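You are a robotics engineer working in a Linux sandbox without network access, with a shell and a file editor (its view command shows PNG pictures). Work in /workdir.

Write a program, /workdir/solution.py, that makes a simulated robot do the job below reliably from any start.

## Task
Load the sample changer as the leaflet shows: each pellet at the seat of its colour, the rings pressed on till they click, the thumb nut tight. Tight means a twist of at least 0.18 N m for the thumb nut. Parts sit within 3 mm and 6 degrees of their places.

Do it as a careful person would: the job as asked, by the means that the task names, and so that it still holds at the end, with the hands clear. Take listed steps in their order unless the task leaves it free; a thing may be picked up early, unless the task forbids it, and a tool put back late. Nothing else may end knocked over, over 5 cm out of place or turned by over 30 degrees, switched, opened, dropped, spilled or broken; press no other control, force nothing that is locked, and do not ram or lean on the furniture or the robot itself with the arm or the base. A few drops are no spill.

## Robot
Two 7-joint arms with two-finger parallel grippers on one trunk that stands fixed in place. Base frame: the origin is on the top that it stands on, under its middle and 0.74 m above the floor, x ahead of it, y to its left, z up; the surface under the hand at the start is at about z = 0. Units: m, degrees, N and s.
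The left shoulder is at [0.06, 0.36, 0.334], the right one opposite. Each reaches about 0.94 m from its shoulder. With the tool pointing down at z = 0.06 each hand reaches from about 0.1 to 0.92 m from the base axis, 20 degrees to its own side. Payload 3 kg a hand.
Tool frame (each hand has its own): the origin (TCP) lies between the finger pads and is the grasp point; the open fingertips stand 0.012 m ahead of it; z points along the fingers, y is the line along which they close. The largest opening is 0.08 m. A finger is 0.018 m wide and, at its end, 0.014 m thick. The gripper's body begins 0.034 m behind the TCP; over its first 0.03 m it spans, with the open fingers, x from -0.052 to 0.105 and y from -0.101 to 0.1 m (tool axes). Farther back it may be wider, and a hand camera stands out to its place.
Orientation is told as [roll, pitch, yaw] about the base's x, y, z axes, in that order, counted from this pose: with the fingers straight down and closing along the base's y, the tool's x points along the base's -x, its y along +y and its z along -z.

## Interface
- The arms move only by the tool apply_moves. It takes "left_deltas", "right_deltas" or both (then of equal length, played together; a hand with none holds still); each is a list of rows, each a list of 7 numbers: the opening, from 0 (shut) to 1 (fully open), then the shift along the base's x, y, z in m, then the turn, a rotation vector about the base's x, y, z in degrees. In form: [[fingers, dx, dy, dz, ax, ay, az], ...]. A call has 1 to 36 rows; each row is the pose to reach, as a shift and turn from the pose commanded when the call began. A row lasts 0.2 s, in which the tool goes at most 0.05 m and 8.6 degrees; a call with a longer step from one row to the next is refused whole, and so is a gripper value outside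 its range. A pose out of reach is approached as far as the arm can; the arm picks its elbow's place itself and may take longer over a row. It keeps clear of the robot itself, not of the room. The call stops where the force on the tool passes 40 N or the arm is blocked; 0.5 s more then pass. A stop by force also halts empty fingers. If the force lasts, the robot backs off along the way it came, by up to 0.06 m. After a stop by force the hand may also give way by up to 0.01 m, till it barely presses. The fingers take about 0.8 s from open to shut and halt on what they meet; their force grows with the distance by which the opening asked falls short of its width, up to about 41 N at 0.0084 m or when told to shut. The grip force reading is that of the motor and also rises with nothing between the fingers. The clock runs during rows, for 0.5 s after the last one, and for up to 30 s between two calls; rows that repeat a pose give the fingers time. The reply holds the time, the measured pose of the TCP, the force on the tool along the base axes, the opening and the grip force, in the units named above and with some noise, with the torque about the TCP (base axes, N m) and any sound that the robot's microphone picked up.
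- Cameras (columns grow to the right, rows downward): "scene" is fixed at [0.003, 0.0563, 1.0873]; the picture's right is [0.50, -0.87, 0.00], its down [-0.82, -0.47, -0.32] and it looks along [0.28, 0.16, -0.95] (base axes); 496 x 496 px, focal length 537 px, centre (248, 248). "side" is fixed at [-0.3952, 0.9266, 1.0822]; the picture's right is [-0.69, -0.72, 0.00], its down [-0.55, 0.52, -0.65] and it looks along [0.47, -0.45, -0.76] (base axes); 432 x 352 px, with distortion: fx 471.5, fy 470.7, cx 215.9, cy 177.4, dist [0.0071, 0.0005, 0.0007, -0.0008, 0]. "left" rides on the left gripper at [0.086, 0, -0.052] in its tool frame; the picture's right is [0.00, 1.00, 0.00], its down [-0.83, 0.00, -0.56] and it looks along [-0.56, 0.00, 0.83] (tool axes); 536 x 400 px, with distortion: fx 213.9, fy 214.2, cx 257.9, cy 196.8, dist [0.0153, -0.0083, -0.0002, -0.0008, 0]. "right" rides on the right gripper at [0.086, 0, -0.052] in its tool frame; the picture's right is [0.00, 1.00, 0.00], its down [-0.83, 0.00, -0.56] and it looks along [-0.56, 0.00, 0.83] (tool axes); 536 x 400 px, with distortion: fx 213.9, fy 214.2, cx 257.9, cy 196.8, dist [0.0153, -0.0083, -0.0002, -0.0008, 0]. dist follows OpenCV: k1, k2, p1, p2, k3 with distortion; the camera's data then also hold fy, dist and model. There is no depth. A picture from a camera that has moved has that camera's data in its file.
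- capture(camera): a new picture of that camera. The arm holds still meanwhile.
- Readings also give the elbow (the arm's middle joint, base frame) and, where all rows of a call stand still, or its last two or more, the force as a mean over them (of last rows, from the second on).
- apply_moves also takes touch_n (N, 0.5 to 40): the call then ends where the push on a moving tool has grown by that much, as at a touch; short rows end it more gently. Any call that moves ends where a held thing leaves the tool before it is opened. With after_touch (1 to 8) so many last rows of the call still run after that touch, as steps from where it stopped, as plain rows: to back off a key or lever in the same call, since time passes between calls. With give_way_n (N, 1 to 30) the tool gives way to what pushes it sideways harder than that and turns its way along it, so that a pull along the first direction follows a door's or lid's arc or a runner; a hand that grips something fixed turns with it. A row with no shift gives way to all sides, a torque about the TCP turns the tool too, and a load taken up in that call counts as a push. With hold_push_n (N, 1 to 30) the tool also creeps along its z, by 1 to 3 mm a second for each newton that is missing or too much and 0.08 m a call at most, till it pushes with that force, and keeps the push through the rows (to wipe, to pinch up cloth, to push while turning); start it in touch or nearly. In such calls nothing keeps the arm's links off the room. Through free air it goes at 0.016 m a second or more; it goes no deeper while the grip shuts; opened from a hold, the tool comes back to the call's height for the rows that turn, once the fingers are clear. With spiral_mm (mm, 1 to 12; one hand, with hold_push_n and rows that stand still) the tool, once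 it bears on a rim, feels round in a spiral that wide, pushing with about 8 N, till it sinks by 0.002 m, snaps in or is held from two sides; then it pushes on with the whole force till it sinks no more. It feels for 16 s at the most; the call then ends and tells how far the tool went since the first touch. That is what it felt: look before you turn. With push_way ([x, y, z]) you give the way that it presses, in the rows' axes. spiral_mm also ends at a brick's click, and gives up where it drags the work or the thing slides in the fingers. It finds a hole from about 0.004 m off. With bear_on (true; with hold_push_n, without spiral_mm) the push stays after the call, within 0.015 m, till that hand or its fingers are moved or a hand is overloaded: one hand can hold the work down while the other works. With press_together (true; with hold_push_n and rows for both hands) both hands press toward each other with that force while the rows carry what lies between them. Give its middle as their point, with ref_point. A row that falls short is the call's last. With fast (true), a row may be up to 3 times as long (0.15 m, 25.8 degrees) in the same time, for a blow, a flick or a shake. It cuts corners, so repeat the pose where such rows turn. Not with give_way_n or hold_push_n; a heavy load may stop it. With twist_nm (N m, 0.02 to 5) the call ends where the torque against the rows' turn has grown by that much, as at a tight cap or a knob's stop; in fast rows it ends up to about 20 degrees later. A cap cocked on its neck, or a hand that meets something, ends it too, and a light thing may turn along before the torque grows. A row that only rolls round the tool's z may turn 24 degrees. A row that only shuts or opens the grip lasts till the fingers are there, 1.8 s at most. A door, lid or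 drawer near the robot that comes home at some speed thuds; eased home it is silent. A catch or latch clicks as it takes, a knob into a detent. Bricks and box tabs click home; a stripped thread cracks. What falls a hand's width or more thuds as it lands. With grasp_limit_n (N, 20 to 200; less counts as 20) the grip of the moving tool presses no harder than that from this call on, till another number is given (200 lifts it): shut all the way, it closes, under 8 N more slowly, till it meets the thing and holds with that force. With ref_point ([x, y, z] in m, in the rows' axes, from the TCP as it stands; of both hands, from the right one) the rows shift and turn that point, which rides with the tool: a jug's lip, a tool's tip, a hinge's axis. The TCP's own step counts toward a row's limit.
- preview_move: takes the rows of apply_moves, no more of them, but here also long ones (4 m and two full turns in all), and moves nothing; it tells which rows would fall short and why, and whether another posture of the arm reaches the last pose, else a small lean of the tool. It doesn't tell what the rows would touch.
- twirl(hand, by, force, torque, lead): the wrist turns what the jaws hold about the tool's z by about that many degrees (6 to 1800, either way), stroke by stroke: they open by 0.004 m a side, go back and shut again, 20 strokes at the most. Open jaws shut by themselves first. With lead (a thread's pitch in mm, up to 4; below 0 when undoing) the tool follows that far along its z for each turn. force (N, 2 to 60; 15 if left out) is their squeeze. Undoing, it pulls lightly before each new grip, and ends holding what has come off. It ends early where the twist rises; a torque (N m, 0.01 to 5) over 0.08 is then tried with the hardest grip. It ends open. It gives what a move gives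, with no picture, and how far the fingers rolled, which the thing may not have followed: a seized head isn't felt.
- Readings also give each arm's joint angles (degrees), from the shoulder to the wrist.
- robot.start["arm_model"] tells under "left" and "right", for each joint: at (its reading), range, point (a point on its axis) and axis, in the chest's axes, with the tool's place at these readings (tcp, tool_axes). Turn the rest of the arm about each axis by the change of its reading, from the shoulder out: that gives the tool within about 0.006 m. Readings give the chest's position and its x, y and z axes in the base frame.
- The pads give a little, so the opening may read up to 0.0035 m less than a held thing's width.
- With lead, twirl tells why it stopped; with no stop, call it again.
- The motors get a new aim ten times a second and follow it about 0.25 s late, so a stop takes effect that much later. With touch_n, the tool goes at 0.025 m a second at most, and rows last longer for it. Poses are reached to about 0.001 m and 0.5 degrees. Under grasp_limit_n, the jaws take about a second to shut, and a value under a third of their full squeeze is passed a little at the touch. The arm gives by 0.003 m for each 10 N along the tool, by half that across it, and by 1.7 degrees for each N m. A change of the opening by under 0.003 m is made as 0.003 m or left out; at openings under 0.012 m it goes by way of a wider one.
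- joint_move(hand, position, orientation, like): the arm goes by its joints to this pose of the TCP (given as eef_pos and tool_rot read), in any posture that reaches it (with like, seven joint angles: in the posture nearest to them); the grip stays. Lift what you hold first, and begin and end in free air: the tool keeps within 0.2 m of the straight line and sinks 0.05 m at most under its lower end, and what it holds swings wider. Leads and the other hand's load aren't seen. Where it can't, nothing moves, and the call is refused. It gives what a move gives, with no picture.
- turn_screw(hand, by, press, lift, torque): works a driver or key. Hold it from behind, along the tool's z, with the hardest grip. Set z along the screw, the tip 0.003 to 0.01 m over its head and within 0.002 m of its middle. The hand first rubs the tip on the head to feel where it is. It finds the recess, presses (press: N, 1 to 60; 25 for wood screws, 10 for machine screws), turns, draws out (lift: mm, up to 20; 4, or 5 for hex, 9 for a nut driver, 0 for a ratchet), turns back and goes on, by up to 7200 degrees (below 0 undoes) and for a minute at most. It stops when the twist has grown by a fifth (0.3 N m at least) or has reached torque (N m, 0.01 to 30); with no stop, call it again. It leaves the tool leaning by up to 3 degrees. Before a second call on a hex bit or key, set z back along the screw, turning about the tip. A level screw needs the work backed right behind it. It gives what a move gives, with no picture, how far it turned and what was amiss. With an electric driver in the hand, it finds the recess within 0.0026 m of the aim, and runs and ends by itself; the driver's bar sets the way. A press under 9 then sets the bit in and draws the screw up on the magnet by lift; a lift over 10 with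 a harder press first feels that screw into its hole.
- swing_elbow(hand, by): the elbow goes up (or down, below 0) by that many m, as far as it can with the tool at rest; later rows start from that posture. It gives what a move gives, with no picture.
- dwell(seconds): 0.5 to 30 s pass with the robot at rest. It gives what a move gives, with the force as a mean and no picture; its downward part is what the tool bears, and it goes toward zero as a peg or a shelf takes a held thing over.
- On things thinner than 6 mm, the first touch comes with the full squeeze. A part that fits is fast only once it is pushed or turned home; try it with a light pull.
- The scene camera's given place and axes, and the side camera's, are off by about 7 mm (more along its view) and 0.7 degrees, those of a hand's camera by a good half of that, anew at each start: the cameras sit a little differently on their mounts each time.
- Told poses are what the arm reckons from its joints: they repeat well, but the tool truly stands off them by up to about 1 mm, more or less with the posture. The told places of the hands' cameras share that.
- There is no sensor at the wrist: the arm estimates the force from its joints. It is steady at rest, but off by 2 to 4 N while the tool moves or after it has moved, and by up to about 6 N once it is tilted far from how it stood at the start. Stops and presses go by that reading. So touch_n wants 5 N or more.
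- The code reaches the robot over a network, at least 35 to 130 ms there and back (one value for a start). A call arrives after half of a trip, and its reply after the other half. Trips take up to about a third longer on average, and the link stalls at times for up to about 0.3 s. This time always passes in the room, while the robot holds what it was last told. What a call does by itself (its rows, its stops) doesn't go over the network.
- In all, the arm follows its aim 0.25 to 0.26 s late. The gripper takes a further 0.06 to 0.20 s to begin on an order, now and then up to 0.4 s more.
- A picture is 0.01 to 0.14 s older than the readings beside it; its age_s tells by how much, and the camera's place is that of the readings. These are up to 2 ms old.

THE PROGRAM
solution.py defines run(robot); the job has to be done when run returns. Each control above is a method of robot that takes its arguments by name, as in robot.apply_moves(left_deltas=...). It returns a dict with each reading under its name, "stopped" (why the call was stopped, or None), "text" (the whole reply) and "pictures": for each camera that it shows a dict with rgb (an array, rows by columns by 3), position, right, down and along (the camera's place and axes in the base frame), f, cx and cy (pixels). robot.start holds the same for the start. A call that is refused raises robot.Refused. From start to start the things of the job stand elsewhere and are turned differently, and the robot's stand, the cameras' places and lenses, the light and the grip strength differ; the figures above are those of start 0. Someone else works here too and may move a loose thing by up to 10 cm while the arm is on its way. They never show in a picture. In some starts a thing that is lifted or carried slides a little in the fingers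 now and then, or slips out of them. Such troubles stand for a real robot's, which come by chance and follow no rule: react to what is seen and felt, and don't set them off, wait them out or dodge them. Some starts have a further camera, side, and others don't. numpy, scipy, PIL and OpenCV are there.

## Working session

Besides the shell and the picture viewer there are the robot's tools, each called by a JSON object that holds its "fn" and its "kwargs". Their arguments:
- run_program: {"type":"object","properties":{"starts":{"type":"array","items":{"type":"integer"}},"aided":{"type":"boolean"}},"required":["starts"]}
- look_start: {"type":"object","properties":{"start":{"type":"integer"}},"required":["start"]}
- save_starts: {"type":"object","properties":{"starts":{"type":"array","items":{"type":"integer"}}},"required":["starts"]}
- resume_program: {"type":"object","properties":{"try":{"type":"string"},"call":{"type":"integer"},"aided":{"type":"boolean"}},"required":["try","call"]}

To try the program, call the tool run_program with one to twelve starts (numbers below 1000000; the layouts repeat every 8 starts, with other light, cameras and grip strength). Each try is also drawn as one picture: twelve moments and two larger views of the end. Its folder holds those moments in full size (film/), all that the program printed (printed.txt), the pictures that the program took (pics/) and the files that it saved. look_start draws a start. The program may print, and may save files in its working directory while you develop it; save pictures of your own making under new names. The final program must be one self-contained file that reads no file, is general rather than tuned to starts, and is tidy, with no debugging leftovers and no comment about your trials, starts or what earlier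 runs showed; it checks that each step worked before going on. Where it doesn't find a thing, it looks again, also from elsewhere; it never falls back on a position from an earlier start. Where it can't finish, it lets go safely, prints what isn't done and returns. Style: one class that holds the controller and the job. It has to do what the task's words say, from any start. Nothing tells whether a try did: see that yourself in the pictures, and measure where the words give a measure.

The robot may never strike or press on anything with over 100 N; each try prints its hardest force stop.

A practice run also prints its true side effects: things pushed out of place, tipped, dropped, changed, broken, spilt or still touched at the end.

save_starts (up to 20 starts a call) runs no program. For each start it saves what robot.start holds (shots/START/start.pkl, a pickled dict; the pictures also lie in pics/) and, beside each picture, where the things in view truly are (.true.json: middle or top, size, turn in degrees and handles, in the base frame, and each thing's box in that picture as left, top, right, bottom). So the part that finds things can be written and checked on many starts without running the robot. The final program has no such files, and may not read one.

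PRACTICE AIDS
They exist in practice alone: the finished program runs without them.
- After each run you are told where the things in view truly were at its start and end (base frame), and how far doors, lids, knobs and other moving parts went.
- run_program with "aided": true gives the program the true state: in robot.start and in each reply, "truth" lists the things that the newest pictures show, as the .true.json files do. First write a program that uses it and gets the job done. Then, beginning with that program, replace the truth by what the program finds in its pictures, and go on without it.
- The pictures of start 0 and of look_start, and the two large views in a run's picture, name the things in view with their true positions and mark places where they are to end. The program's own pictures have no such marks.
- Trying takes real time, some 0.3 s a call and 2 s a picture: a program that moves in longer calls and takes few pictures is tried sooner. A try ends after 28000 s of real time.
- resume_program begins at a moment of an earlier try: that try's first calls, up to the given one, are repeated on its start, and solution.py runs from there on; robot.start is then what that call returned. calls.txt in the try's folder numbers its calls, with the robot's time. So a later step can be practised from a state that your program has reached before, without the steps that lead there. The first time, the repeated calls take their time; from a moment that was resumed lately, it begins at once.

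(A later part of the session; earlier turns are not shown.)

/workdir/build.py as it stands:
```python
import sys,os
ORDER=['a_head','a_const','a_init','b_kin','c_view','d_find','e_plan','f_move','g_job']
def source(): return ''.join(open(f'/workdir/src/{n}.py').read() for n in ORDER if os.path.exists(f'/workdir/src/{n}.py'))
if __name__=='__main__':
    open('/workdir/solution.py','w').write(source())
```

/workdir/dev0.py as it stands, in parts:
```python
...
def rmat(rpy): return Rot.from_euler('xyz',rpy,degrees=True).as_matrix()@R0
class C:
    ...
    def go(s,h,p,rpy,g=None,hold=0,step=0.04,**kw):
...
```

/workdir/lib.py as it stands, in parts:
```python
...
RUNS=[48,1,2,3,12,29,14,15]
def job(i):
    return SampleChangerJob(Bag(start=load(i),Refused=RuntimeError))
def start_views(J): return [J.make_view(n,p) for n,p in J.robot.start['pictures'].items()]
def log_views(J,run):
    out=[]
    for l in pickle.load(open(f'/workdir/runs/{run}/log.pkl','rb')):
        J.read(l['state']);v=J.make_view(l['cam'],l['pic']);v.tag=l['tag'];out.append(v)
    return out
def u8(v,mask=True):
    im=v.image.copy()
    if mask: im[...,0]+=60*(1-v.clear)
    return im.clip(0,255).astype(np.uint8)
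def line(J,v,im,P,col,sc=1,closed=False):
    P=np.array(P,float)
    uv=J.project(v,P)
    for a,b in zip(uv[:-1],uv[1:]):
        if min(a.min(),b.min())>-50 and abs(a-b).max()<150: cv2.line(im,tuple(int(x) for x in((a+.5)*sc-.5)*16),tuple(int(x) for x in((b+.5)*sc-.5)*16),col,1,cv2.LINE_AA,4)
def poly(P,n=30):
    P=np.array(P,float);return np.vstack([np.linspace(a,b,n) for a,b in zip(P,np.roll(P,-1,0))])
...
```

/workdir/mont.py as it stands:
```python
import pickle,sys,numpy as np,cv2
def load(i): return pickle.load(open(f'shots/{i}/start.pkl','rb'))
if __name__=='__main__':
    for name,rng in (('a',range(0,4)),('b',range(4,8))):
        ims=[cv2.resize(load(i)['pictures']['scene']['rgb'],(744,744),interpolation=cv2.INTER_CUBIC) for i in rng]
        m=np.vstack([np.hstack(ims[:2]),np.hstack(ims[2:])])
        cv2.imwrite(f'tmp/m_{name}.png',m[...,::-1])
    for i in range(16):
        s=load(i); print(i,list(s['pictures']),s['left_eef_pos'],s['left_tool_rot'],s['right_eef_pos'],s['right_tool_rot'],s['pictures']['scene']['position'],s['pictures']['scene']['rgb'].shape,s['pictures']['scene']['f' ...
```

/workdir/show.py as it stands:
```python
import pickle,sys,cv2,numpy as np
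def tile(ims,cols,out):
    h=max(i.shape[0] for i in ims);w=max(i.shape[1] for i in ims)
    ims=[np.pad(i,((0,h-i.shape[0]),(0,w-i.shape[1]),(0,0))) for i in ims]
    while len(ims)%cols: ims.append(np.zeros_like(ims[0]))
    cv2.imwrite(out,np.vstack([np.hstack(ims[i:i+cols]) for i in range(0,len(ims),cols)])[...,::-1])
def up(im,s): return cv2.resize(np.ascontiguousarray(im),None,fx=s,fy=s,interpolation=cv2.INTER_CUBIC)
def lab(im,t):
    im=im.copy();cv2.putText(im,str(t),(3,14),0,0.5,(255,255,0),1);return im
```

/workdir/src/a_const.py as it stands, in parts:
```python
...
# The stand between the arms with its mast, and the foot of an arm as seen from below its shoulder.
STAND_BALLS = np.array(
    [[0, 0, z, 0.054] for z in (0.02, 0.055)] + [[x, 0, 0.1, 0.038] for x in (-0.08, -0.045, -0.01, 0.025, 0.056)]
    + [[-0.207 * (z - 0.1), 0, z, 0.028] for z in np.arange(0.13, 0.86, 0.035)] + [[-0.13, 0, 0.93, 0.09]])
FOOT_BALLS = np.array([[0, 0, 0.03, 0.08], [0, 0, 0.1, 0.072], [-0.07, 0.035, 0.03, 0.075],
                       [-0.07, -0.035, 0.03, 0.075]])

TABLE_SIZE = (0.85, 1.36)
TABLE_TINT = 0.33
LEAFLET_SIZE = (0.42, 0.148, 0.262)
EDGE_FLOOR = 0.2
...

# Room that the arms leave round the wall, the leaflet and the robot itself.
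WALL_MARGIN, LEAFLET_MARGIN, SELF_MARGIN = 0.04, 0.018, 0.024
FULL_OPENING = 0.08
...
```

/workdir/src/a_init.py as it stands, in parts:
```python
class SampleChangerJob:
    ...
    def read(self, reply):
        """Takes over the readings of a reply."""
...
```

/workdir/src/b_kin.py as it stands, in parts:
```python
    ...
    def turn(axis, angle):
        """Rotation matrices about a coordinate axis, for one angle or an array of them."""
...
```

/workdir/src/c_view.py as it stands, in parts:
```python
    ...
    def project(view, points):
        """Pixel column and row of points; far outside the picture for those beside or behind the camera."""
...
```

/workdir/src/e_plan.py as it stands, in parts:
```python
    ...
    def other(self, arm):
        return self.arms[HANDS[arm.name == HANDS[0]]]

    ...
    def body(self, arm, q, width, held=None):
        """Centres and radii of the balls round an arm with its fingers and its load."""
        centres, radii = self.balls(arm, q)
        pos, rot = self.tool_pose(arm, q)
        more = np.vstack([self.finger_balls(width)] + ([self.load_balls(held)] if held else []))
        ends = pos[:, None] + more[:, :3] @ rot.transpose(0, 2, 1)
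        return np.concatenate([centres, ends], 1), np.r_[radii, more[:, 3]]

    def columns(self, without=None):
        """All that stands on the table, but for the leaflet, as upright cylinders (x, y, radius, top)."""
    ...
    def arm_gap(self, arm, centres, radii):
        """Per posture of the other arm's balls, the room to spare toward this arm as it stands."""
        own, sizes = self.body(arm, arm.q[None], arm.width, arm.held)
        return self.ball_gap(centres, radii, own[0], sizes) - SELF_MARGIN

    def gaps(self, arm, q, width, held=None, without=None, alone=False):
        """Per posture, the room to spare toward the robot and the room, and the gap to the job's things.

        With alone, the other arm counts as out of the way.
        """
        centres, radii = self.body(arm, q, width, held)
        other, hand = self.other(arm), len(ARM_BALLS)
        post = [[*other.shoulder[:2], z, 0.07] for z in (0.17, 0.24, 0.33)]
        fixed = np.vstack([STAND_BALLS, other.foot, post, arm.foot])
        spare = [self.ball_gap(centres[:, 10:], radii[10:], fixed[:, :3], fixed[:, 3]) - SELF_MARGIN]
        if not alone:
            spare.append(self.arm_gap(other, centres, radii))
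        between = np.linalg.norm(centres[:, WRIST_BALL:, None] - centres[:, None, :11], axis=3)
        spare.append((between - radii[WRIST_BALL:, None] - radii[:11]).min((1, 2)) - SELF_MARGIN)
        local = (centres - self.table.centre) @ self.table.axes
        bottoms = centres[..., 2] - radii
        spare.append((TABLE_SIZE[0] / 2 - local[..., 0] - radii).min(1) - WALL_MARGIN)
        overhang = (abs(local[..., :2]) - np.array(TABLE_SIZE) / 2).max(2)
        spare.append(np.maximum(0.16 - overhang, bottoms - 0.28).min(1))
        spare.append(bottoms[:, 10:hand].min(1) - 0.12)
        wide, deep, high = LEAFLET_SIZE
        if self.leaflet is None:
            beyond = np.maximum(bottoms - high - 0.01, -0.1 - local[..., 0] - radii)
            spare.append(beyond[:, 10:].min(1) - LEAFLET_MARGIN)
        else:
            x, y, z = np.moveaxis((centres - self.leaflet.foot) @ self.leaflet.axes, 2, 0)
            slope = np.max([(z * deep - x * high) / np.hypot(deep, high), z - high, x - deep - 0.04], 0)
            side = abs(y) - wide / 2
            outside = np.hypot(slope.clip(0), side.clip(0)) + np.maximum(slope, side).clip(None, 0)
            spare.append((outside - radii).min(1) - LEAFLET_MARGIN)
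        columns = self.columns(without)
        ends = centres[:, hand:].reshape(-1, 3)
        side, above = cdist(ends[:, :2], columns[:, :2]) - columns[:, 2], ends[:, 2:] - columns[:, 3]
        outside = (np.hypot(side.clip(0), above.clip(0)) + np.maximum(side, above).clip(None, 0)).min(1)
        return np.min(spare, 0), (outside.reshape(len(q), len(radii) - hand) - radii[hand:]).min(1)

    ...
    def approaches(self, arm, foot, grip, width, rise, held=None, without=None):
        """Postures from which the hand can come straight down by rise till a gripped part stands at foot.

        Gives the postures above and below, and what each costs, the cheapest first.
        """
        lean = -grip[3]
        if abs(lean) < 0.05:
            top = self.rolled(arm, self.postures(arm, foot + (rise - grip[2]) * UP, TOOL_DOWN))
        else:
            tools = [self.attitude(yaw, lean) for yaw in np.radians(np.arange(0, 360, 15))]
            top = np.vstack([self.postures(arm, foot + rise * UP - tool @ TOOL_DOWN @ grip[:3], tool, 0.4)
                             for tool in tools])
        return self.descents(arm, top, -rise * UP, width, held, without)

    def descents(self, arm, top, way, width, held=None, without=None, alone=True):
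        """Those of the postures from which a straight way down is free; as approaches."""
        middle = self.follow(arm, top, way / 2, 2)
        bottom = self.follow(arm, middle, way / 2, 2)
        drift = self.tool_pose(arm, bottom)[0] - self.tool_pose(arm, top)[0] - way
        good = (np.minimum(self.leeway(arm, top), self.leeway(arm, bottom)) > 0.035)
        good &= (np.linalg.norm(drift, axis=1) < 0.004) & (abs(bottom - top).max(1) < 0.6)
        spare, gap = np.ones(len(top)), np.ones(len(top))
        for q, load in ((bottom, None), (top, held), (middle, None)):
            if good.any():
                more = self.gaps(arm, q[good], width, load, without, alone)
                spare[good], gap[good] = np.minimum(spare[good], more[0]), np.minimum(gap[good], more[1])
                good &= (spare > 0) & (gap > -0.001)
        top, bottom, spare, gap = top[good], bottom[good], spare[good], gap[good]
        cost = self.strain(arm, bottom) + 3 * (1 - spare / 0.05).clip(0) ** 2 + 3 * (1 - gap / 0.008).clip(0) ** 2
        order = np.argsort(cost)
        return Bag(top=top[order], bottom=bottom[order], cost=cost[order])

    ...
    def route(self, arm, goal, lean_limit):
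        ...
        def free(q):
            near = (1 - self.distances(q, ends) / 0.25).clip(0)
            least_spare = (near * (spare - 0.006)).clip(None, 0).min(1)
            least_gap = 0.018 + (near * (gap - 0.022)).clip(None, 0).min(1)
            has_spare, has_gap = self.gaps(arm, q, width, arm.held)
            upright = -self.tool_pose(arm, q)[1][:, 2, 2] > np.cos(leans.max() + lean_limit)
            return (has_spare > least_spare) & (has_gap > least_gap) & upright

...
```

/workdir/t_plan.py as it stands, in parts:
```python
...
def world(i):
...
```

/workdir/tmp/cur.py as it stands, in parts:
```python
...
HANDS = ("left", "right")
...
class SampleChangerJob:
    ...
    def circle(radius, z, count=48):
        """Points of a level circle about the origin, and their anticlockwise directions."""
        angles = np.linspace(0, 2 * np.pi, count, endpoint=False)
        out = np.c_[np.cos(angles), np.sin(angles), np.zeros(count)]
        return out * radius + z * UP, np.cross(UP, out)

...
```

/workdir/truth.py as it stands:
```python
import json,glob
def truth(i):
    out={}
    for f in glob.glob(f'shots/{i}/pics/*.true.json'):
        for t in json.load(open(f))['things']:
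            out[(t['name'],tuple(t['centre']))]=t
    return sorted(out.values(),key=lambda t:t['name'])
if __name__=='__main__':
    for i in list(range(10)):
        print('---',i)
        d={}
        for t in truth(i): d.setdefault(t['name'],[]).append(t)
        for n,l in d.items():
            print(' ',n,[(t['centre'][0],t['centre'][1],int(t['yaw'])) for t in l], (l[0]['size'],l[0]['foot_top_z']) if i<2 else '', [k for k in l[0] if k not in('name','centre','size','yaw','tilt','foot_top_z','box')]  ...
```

```bash
cd /workdir; python - <<'E'
s=open('src/e_plan.py').read()
s=s.replace('''    def gaps(self, arm, q, width, held=None, without=None, alone=False):
        """Per posture, the room to spare toward the robot and the room, and the gap to the job's things.

        With alone, the other arm counts as out of the way.
        """
        centres, radii = self.body(arm, q, width, held)
''','''    def gaps(self, arm, q, width, held=None, without=None, working=False):
        """Per posture, the room to spare toward the robot and the room, and the gap to the job's things.

        While working, the other arm counts as out of the way and the fingertips may skim what is below them.
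        """
        centres, radii = self.body(arm, q, width, held)
''').replace('        if not alone:\n','        if not working:\n').replace('''        columns = self.columns(without)
''','''        columns, fingers = self.columns(without), hand + len(HAND_BALLS)
        centres[:, fingers:fingers + 2 * len(FINGER_BALLS), 2] += 0.007 * working
''').replace('def descents(self, arm, top, way, width, held=None, without=None, alone=True)','def descents(self, arm, top, way, width, held=None, without=None)').replace('load, without, alone)','load, without, working=True)').replace('(spare > 0) & (gap > -0.001)','(spare > 0) & (gap > 0.001)')
open('src/e_plan.py','w').write(s)
E
cat > t_plan2.py <<'E'
from t_plan import *
for i in RUNS:
    J=world(i);t=time.time();print('--',i)
    def f(a): return '%.1f'%a.cost[0] if len(a.cost) else '-'
    for p in J.parts:
        sh=SHAPES[p.kind];out=[];best=99
        for lean in (0,15,-15,30,-30,45,-45):
            l=np.radians(lean);grip=np.r_[J.turn('y',l)@[0,0,-sh.grasp-.002*(lean!=0)],l]
            A=[J.approaches(a,p.foot,grip,2*sh.radius+.014,.055,without=p) for a in J.arms.values()]
            out.append('%d:'%lean+'/'.join(map(f,A)));best=min([best]+[a.cost[0] for a in A if len(a.cost)])
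            if lean==0 and best<3: break
        if len(out)>1: print(p.kind,p.foot[:2].round(2),*out)
E
time python t_plan2.py
```

```text
-- 48
cup [0.21 0.41] 0:-/- 15:2.3/- -15:4.4/- 30:-/3.3 -30:5.0/2.7 45:-/- -45:-/-
cup [0.14 0.48] 0:-/- 15:4.6/- -15:-/- 30:-/- -30:-/- 45:-/- -45:-/-
ring [0.08 0.05] 0:-/- 15:-/- -15:-/- 30:-/- -30:-/- 45:-/- -45:-/-
-- 1
cup [ 0.14 -0.04] 0:-/- 15:-/- -15:-/- 30:3.1/3.4 -30:-/- 45:-/- -45:-/-
cup [ 0.08 -0.12] 0:3.1/4.4 15:1.6/3.5 -15:-/- 30:2.3/- -30:1.7/2.9 45:-/- -45:-/-
cup [ 0.02 -0.19] 0:-/- 15:-/3.0 -15:-/- 30:-/- -30:4.0/- 45:-/- -45:-/-
cup [-0.06 -0.07] 0:-/- 15:-/- -15:-/- 30:-/- -30:-/- 45:-/- -45:-/-
-- 2
nut [ 0.05 -0.1 ] 0:-/- 15:3.6/- -15:-/- 30:3.6/- -30:-/- 45:-/- -45:-/-
ring [-0.1   0.09] 0:-/- 15:-/- -15:-/- 30:5.2/6.1 -30:-/- 45:-/- -45:-/-
ring [0.02 0.1 ] 0:-/- 15:-/- -15:-/- 30:6.9/6.1 -30:-/- 45:-/- -45:-/-
-- 3
ring [0.2  0.32] 0:-/- 15:3.5/2.4 -15:-/- 30:-/3.6 -30:-/- 45:-/- -45:-/-
ring [0.01 0.15] 0:-/- 15:-/- -15:5.1/3.4 30:-/- -30:-/- 45:-/- -45:-/-
nut [ 0.1  -0.03] 0:-/- 15:-/- -15:-/- 30:-/- -30:-/- 45:-/- -45:-/-
ring [-0.06  0.06] 0:-/- 15:-/- -15:-/- 30:-/- -30:-/- 45:-/- -45:-/-
-- 12
ring [0.04 0.2 ] 0:-/- 15:3.3/- -15:-/- 30:-/- -30:-/4.0 45:-/- -45:-/-
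nut [ 0.06 -0.09] 0:-/- 15:-/- -15:-/- 30:3.8/5.6 -30:-/- 45:-/- -45:-/-
ring [0.11 0.09] 0:-/- 15:3.6/2.6 -15:-/- 30:5.4/3.9 -30:4.0/- 45:-/- -45:-/-
ring [-0.01  0.11] 0:-/- 15:-/- -15:-/- 30:-/- -30:-/- 45:-/- -45:-/-
-- 29
pellet [0.15 0.05] 0:-/- 15:3.0/2.2 -15:-/- 30:1.4/1.1 -30:3.2/2.8 45:-/- -45:-/-
pellet [0.05 0.1 ] 0:-/- 15:-/3.5 -15:-/- 30:-/1.9 -30:-/- 45:-/- -45:-/-
cup [ 0.15 -0.24] 0:-/- 15:1.9/3.5 -15:-/- 30:2.5/- -30:-/- 45:-/- -45:-/-
cup [ 0.09 -0.06] 0:-/- 15:-/- -15:-/- 30:-/- -30:-/- 45:-/- -45:-/-
cup [-0.01 -0.14] 0:-/- 15:-/4.9 -15:-/- 30:-/- -30:3.3/- 45:-/- -45:-/-
cup [-0.07 -0.08] 0:-/- 15:-/- -15:-/- 30:-/- -30:-/- 45:-/- -45:-/-
pellet [0.1  0.09] 0:-/- 15:-/- -15:-/- 30:2.7/1.5 -30:-/- 45:-/- -45:-/-
-- 14
ring [0.18 0.33] 0:-/- 15:-/- -15:-/- 30:-/- -30:-/- 45:-/- -45:-/-
ring [0.12 0.1 ] 0:4.8/3.4 15:2.5/1.6 -15:4.9/- 30:5.3/3.5 -30:2.6/2.0 45:-/- -45:-/-
ring [-0.08  0.09] 0:-/- 15:-/- -15:-/- 30:5.4/6.6 -30:-/- 45:-/- -45:-/-
ring [0.03 0.13] 0:-/- 15:-/3.3 -15:-/- 30:-/- -30:-/3.5 45:-/- -45:-/-
nut [-0.   -0.11] 0:-/- 15:-/- -15:-/- 30:-/- -30:-/- 45:-/- -45:-/-
-- 15
cup [0.26 0.37] 0:-/3.3 15:2.0/0.9 -15:1.6/1.9 30:3.9/2.2 -30:2.6/1.5 45:-/- -45:-/-
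ring [0.15 0.25] 0:-/- 15:4.4/2.6 -15:-/- 30:-/- -30:-/- 45:-/- -45:-/-
ring [0.13 0.01] 0:-/- 15:-/- -15:-/- 30:-/- -30:-/- 45:-/- -45:-/-
nut [ 0.12 -0.09] 0:-/6.3 15:2.0/2.9 -15:-/- 30:3.4/5.3 -30:2.2/2.7 45:-/- -45:-/-
ring [ 0.04 -0.13] 0:-/- 15:3.1/- -15:-/- 30:-/- -30:3.7/- 45:-/- -45:-/-
ring [0.08 0.06] 0:-/- 15:-/- -15:-/- 30:-/- -30:-/- 45:-/- -45:-/-
real	0m34.898s
user	0m34.620s
sys	0m0.395s
```

```bash
cd /workdir; cat > solution.py <<'E'
import sys; sys.path.insert(0,'/workdir')
from dev0 import *
def run(robot):
    c=C(robot);f=open('out.txt','w')
    def pv(h,P,rpy,tag):
        w=Rot.from_matrix(rmat(rpy)@c.R[h].T).as_rotvec(degrees=True)
        rows=[[0.7,*(np.array(p)-c.p[h]),*w] for p in P]
        try: o=robot.preview_move(**{h+'_deltas':rows})
        except robot.Refused as e: print(tag,'refused',e,file=f);return
        print(tag,np.round(P[1],3),np.round(P[-1],3),o['text'][:700],file=f)
    c.go('right',[0.35,-0.1,0.3],[0,0,0])
    for z in (0.02,0.12,0.3):
        pv('right',[[0.25,0,0.3]]+[[x,0,z] for x in np.arange(0.25,-0.091,-0.01)],[0,0,0],'x0 z%.2f'%z)
    c.go('right',[0.35,-0.1,0.3],[0,0,170])
    for z in (0.02,0.12,0.3):
        pv('right',[[0.25,0,0.3]]+[[x,0,z] for x in np.arange(0.25,-0.091,-0.01)],[0,0,170],'x170 z%.2f'%z)
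    f.close()
E
```

```text
(no output)
```

{"fn": "run_program", "kwargs": {"starts": [0]}}

```text
start 0: the program ran to its end; ended at 7 s after 8 calls; force stops 0; side effects: none; picture: runs/010_start0/film.png
truly, at the start (base frame, m): sample changer middle [0.237, 0.25, 0.046], turned -103.0 degrees; sample cup middle [0.214, 0.411, 0.01], turned -94.0 degrees; blue pellet middle [0.404, 0.387, 0.012], turned -91.0 degrees; sample cup middle [0.136, 0.476, 0.01], turned -80.0 degrees; red pellet middle [0.397, 0.558, 0.012], turned -91.0 degrees; sample cup middle [0.295, 0.576, 0.01], turned -92.0 degrees; green pellet middle [0.395, 0.33, 0.012], turned -91.0 degrees; sample cup middle [0.336, 0.642, 0.01], turned -117.0 degrees; yellow pellet middle [0.405, 0.501, 0.012], turned -91.0 degrees; sample cup middle [0.243, 0.707, 0.01], turned -108.0 degrees; purple pellet middle [0.396, 0.444, 0.012], turned -91.0 degrees; white spacer middle [0.416, 0.149, 0.017], turned -103.0 degrees; dust cover middle [0.425, -0.055, 0.009], turned -74.0 degrees; snap ring middle [0.088, 0.202, 0.008], turned 167.0 degrees; snap ring middle [0.26, -0.012, 0.008], turned -179.0 degrees; snap ring middle [0.085, 0.046, 0.008], turned 169.0 degrees
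truly, at the end (base frame, m): sample changer middle [0.237, 0.25, 0.046], turned -103.0 degrees; sample cup middle [0.214, 0.411, 0.01], turned -94.0 degrees; blue pellet middle [0.404, 0.387, 0.012], turned -91.0 degrees; sample cup middle [0.136, 0.476, 0.01], turned -80.0 degrees; red pellet middle [0.397, 0.558, 0.012], turned -91.0 degrees; sample cup middle [0.295, 0.576, 0.01], turned -92.0 degrees; green pellet middle [0.395, 0.33, 0.012], turned -91.0 degrees; sample cup middle [0.336, 0.642, 0.01], turned -117.0 degrees; yellow pellet middle [0.405, 0.501, 0.012], turned -91.0 degrees; sample cup middle [0.243, 0.707, 0.01], turned -108.0 degrees; purple pellet middle [0.396, 0.444, 0.012], turned -91.0 degrees; white spacer middle [0.416, 0.149, 0.017], turned -103.0 degrees; dust cover middle [0.425, -0.055, 0.009], turned -74.0 degrees; snap ring middle [0.088, 0.202, 0.008], turned 167.0 degrees; snap ring middle [0.26, -0.012, 0.008], turned -179.0 degrees; snap ring middle [0.085, 0.046, 0.008], turned 169.0 degrees
GO right [ 0.35 -0.1   0.3 ] [0, 0, 0] real 1.11
  t 2.1 [0.3502, -0.0995, 0.3] [0.1, -0.1, 0.0] F [-0.5, -2.5, 0.6] T [0.41, -0.08, 0.01] w 0.0801 0.1 q [36.2, -25.7, 5.6, 149.8, 2.9, 55.7, 39.7]   {}
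GO right [ 0.35 -0.1   0.3 ] [0, 0, 170] real 2.17
  t 7.2 [0.3499, -0.0995, 0.2999] [0.1, 0.1, 170.3] F [-1.8, -0.2, -0.2] T [-0.04, 0.01, 0.03] w 0.0801 0.1 q [66.5, -27.9, -23.7, 149.5, -13.1, 57.0, -117.8]   {}
```

```bash
cd /workdir; cat $(ls -d runs/* | tail -1)/out.txt
```

```text
x0 z0.02 [0.25 0.   0.02] [-0.09  0.    0.02] right hand would fall short: row 14, 15, 16, 17, 18, 19, 20, 21, 22, 23, 24, 25, 26, 27, 28, 29, 30, 31, 32, 33, 34, 35, 36 (row 14: the arm would meet the robot's body; short by 0.013 m and 0.0 degrees; no clear posture reaches the last pose from here; it does with the tool turned by [-15.0, 0.0, 0.0] degrees about the base axes)
x0 z0.12 [0.25 0.   0.12] [-0.09  0.    0.12] right hand would fall short: row 17, 18, 19, 20, 21, 22, 23, 24, 25, 26, 27, 28, 29, 30, 31, 32, 33, 34, 35, 36 (row 17: the arm would meet the robot's body; short by 0.009 m and 0.0 degrees; no clear posture reaches the last pose from here; it does with the tool turned by [11.0, -11.0, 0.0] degrees about the base axes)
x0 z0.30 [0.25 0.   0.3 ] [-0.09  0.    0.3 ] right hand would fall short: row 21, 22, 23, 24, 25, 26, 27, 28, 29, 30, 31, 32, 33, 34, 35, 36 (row 21: the arm would meet the robot's body; short by 0.009 m and 0.0 degrees; no clear posture reaches the last pose from here)
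x170 z0.02 [0.25 0.   0.02] [-0.09  0.    0.02] right hand would fall short: row 19, 20, 21, 22, 23, 24, 25, 26, 27, 28, 29, 30, 31, 32, 33, 34, 35, 36 (row 19: the arm would meet the robot's body; short by 0.008 m and 0.0 degrees; no clear posture reaches the last pose from here; it does with the tool turned by [17.0, -25.0, 0.0] degrees about the base axes)
x170 z0.12 [0.25 0.   0.12] [-0.09  0.    0.12] right hand would fall short: row 22, 23, 24, 25, 26, 27, 28, 29, 30, 31, 32, 33, 34, 35, 36 (row 22: the arm would meet the robot's body; short by 0.009 m and 0.0 degrees; no clear posture reaches the last pose from here; it does with the tool turned by [17.0, -25.0, 0.0] degrees about the base axes)
x170 z0.30 [0.25 0.   0.3 ] [-0.09  0.    0.3 ] right hand would fall short: row 26, 27, 28, 29, 30, 31, 32, 33, 34, 35, 36 (row 26: the arm would meet the robot's body; short by 0.009 m and 0.0 degrees; no clear posture reaches the last pose from here; it does with the tool turned by [17.0, -25.0, 0.0] degrees about the base axes)
```

```bash
cd /workdir; cat > t_pole.py <<'E'
from lib import *
cal=pickle.load(open('tmp/cal2.pkl','rb'));J=job(2)
for h in HANDS: J.arms[h].calibration=cal[h]
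start_views(J);V=log_views(J,'006_start2');V4=log_views(J,'004_start2');V5=log_views(J,'005_start2')
ims=[]
for v in [v for v in V if v.name in HANDS]+V4[22:25]+V5[65:67]:
    c=J.project(v,np.array([0,0,.06]));d=np.linalg.norm(v.pos-[0,0,.06]);r=int(214*.13/d*1.1)
    if not(20<c[0]<516 and 20<c[1]<380) : continue
    sc=520/(2*r);im=up(u8(v,0)**1,sc);im=(255*(im/255.)**.6).astype(np.uint8)
    def cyl(x,y,rad,z,col): P=J.circle(rad,z)[0]+[x,y,0];line(J,v,im,np.vstack([P,P[:1]]),col,sc)
    cyl(0,0,.05,0,(255,0,0));cyl(0,0,.05,.04,(255,0,0));cyl(0,0,.022,.115,(0,255,0))
    line(J,v,im,poly([[.085,.035,.115],[.085,-.035,.115],[-.105,-.035,.115],[-.105,.035,.115]]),(255,255,0),sc)
    im=np.pad(im,((260,260),(260,260),(0,0)));c=(c*sc).astype(int);ims.append(lab(im[c[1]:c[1]+520,c[0]:c[0]+520][::-1,::-1],v.pos.round(2)))
tile(ims[:8],4,'tmp/a.png');print(len(ims))
E
python t_pole.py
```

```text
10
```

View /workdir/tmp/a.png

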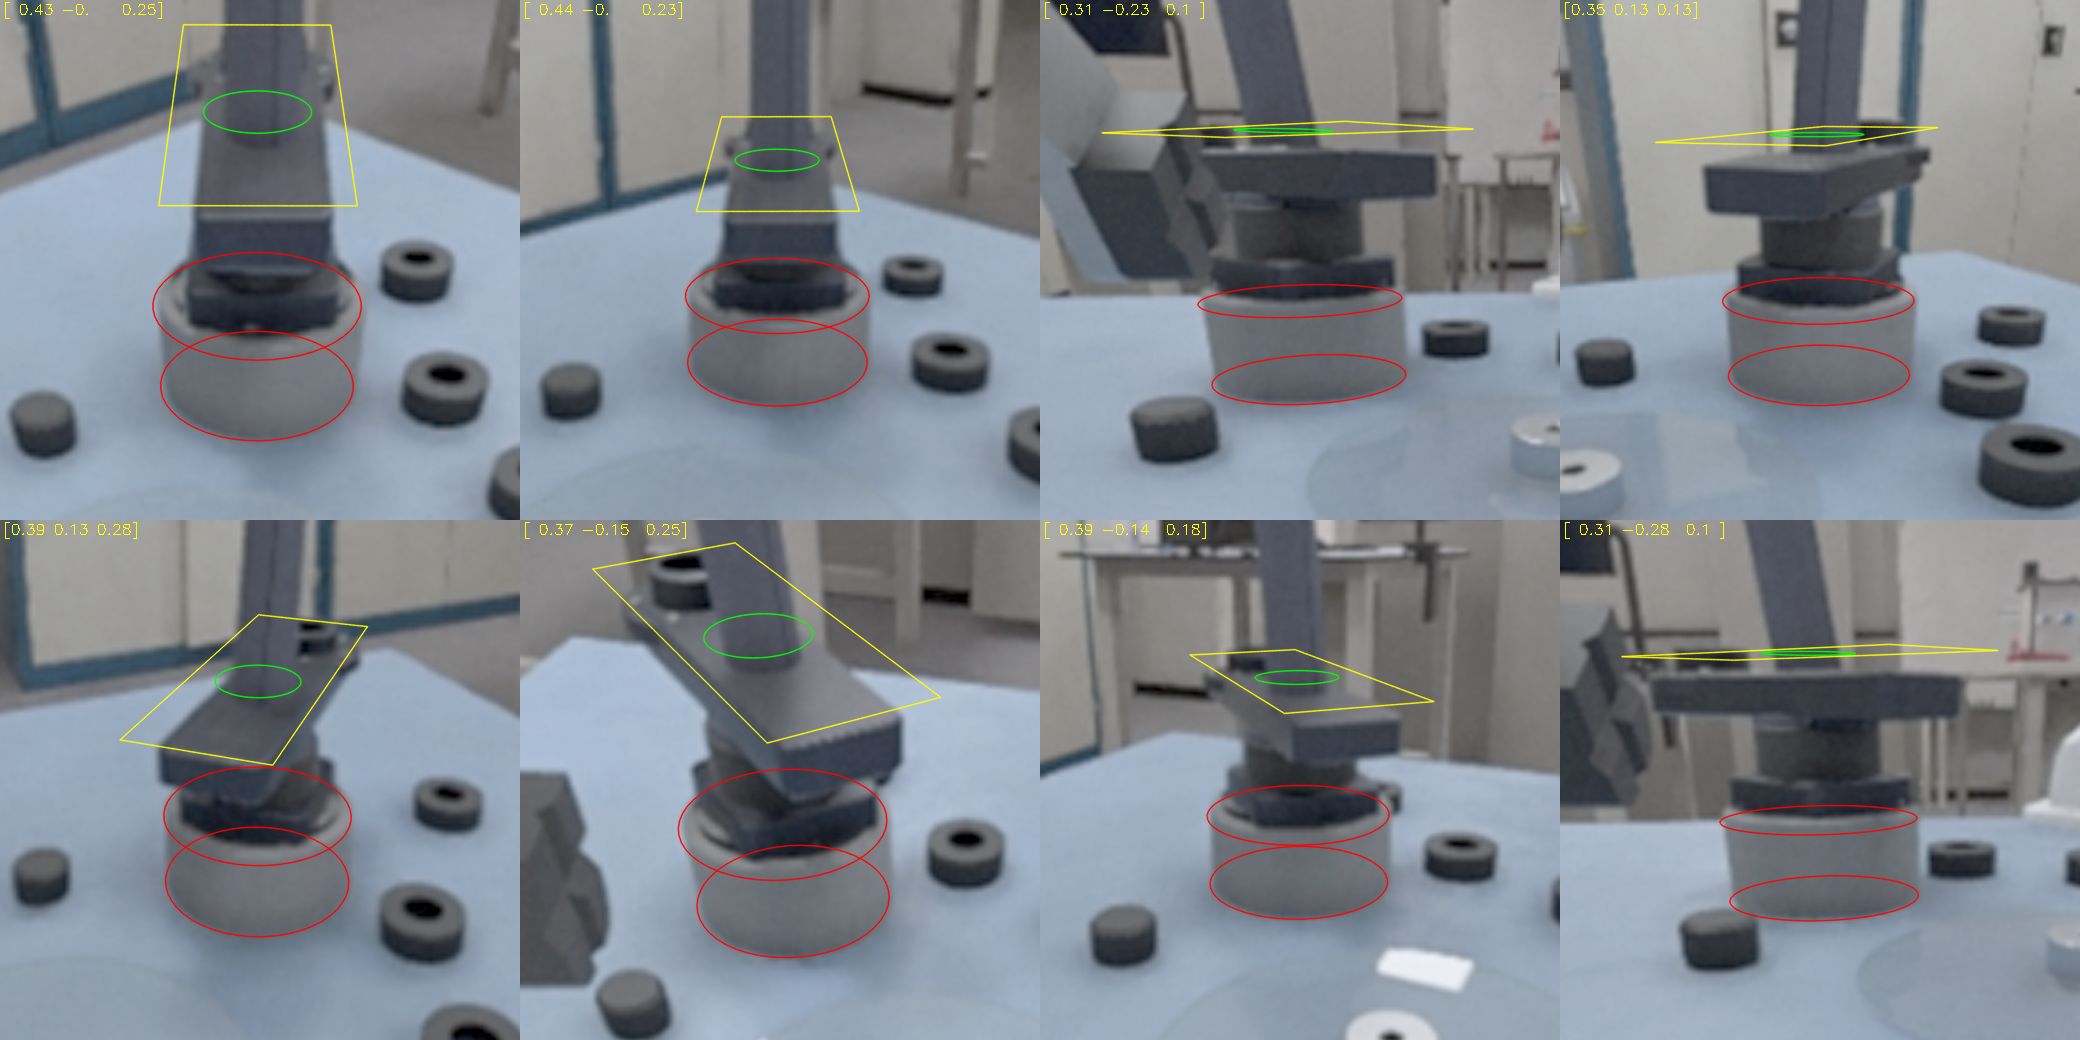

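```bash
cd /workdir; python - <<'E'
s=open('src/a_const.py').read()
i=s.index('STAND_BALLS = ');j=s.index('TABLE_SIZE')
s=s[:i]+'''STAND_BALLS = np.array(
    [[0, 0, 0, 0.052], [0, 0, 0.026, 0.053], [0, 0, 0.05, 0.046], [0, 0, 0.075, 0.033], [-0.076, 0, 0.103, 0.03]]
    + [[x, y, 0.095, 0.017] for x in np.linspace(-0.088, 0.064, 9) for y in (-0.013, 0.013)]
    + [[-0.207 * (z - 0.1), 0, z, 0.021] for z in np.arange(0.11, 0.86, 0.02)] + [[-0.13, 0, 0.93, 0.09]])
FOOT_BALLS = np.array([[0, 0, z, max(0.061, 0.075 - 0.11 * z)] for z in np.arange(0, 0.34, 0.033)]
                      + [[x, y, 0.02, 0.066] for x in (-0.05, -0.095) for y in (-0.035, 0.035)]
                      + [[-0.06, 0, 0.06, 0.07]])

'''+s[j:]
s=s.replace('''# Room that the arms leave round the wall, the leaflet and the robot itself.
WALL_MARGIN, LEAFLET_MARGIN, SELF_MARGIN = 0.04, 0.018, 0.024''','''# The least room that an arm leaves to the wall, the leaflet, the other arm and the rest of the robot.
WALL_MARGIN, LEAFLET_MARGIN, ARM_MARGIN, BODY_MARGIN = 0.04, 0.015, 0.02, 0.007''')
open('src/a_const.py','w').write(s)
s=open('src/e_plan.py').read()
s=s.replace("own[0], sizes) - SELF_MARGIN","own[0], sizes) - ARM_MARGIN").replace("SELF_MARGIN","BODY_MARGIN")
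s=s.replace('''        post = [[*other.shoulder[:2], z, 0.07] for z in (0.17, 0.24, 0.33)]
        fixed = np.vstack([STAND_BALLS, other.foot, post, arm.foot])
''','''        fixed = np.vstack([STAND_BALLS, other.foot, arm.foot[arm.foot[:, 2] < 0.15]])
''').replace("bottoms[:, 10:hand].min(1) - 0.12","bottoms[:, 10:hand].min(1) - 0.05")
s=s.replace('''        ends = centres[:, hand:].reshape(-1, 3)
''','''        ends = centres[:, 18:].reshape(-1, 3)
''').replace("(outside.reshape(len(q), len(radii) - hand) - radii[hand:]).min(1)","(outside.reshape(len(q), len(radii) - 18) - radii[18:]).min(1)")
s=s.replace("np.radians(np.arange(0, 360, 15))","np.radians(np.arange(0, 360, 10))")
s=s.replace("least_spare = (near * (spare - 0.006)).clip(None, 0).min(1)","least_spare = 0.012 + (near * (spare - 0.016)).clip(None, 0).min(1)")
open('src/e_plan.py','w').write(s)
E
time python t_plan2.py
```

```text
-- 48
cup [0.21 0.41] 0:-/- 15:1.4/2.4 -15:2.4/3.5 30:3.7/1.2 -30:2.9/0.7 45:-/- -45:0.7/4.0
cup [0.14 0.48] 0:-/- 15:2.3/- -15:4.0/- 30:4.2/- -30:3.5/- 45:-/- -45:1.7/-
ring [0.08 0.05] 0:-/- 15:-/- -15:-/- 30:-/- -30:-/- 45:-/- -45:-/-
-- 1
cup [ 0.14 -0.04] 0:3.3/3.6 15:1.4/2.1 -15:2.6/2.8 30:1.1/1.5 -30:1.5/1.6 45:-/- -45:1.0/1.1
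cup [-0.06 -0.07] 0:-/- 15:-/- -15:-/- 30:6.4/3.3 -30:-/- 45:-/- -45:3.1/3.4
-- 2
nut [ 0.05 -0.1 ] 0:3.1/4.9 15:1.5/3.5 -15:-/- 30:2.1/5.0 -30:1.7/2.7 45:-/- -45:0.5/3.3
ring [-0.1   0.09] 0:4.6/- 15:2.5/2.8 -15:-/- 30:3.4/3.8 -30:2.1/2.1 45:-/- -45:1.4/1.5
ring [0.02 0.1 ] 0:-/- 15:4.1/4.4 -15:-/- 30:5.1/3.4 -30:4.2/2.9 45:-/- -45:3.5/2.0
-- 3
ring [0.01 0.15] 0:-/- 15:3.0/1.7 -15:3.0/1.3 30:5.5/4.1 -30:3.4/1.7 45:-/- -45:4.7/3.0
nut [ 0.1  -0.03] 0:-/- 15:-/- -15:-/- 30:-/6.0 -30:-/- 45:-/- -45:-/-
ring [-0.06  0.06] 0:-/- 15:-/- -15:-/- 30:5.6/- -30:-/- 45:-/- -45:-/-
-- 12
nut [ 0.06 -0.09] 0:3.7/4.9 15:1.9/2.3 -15:-/- 30:2.1/4.0 -30:1.8/2.7 45:-/- -45:0.9/2.8
ring [-0.01  0.11] 0:5.4/- 15:2.7/3.3 -15:-/- 30:4.0/4.2 -30:2.6/1.4 45:-/- -45:2.4/1.0
-- 29
cup [ 0.09 -0.06] 0:-/- 15:-/- -15:-/- 30:3.1/4.0 -30:-/- 45:-/- -45:3.0/3.3
cup [-0.01 -0.14] 0:-/- 15:1.7/2.5 -15:1.9/3.8 30:2.3/3.1 -30:1.1/2.6 45:-/- -45:2.0/3.6
cup [-0.07 -0.08] 0:-/- 15:4.8/3.6 -15:-/- 30:3.8/2.7 -30:-/- 45:-/- -45:2.1/2.6
-- 14
ring [0.18 0.33] 0:-/- 15:6.1/- -15:-/- 30:-/- -30:4.9/3.8 45:-/- -45:-/-
ring [-0.08  0.09] 0:-/- 15:3.4/4.0 -15:-/- 30:3.5/4.2 -30:2.8/2.4 45:-/- -45:1.8/1.9
ring [0.03 0.13] 0:3.5/- 15:3.7/1.4 -15:3.2/1.7 30:4.8/4.2 -30:3.2/1.1 45:-/- -45:3.7/1.8
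nut [-0.   -0.11] 0:-/4.1 15:3.6/3.1 -15:-/- 30:3.1/4.4 -30:1.7/2.9 45:-/- -45:1.0/2.3
-- 15
ring [0.13 0.01] 0:-/- 15:3.1/2.9 -15:-/- 30:3.6/3.1 -30:3.0/3.0 45:-/- -45:2.2/2.0
ring [0.08 0.06] 0:-/- 15:-/- -15:-/- 30:5.2/4.1 -30:-/- 45:-/- -45:6.0/5.1
real	0m35.317s
user	0m35.322s
sys	0m0.176s
```

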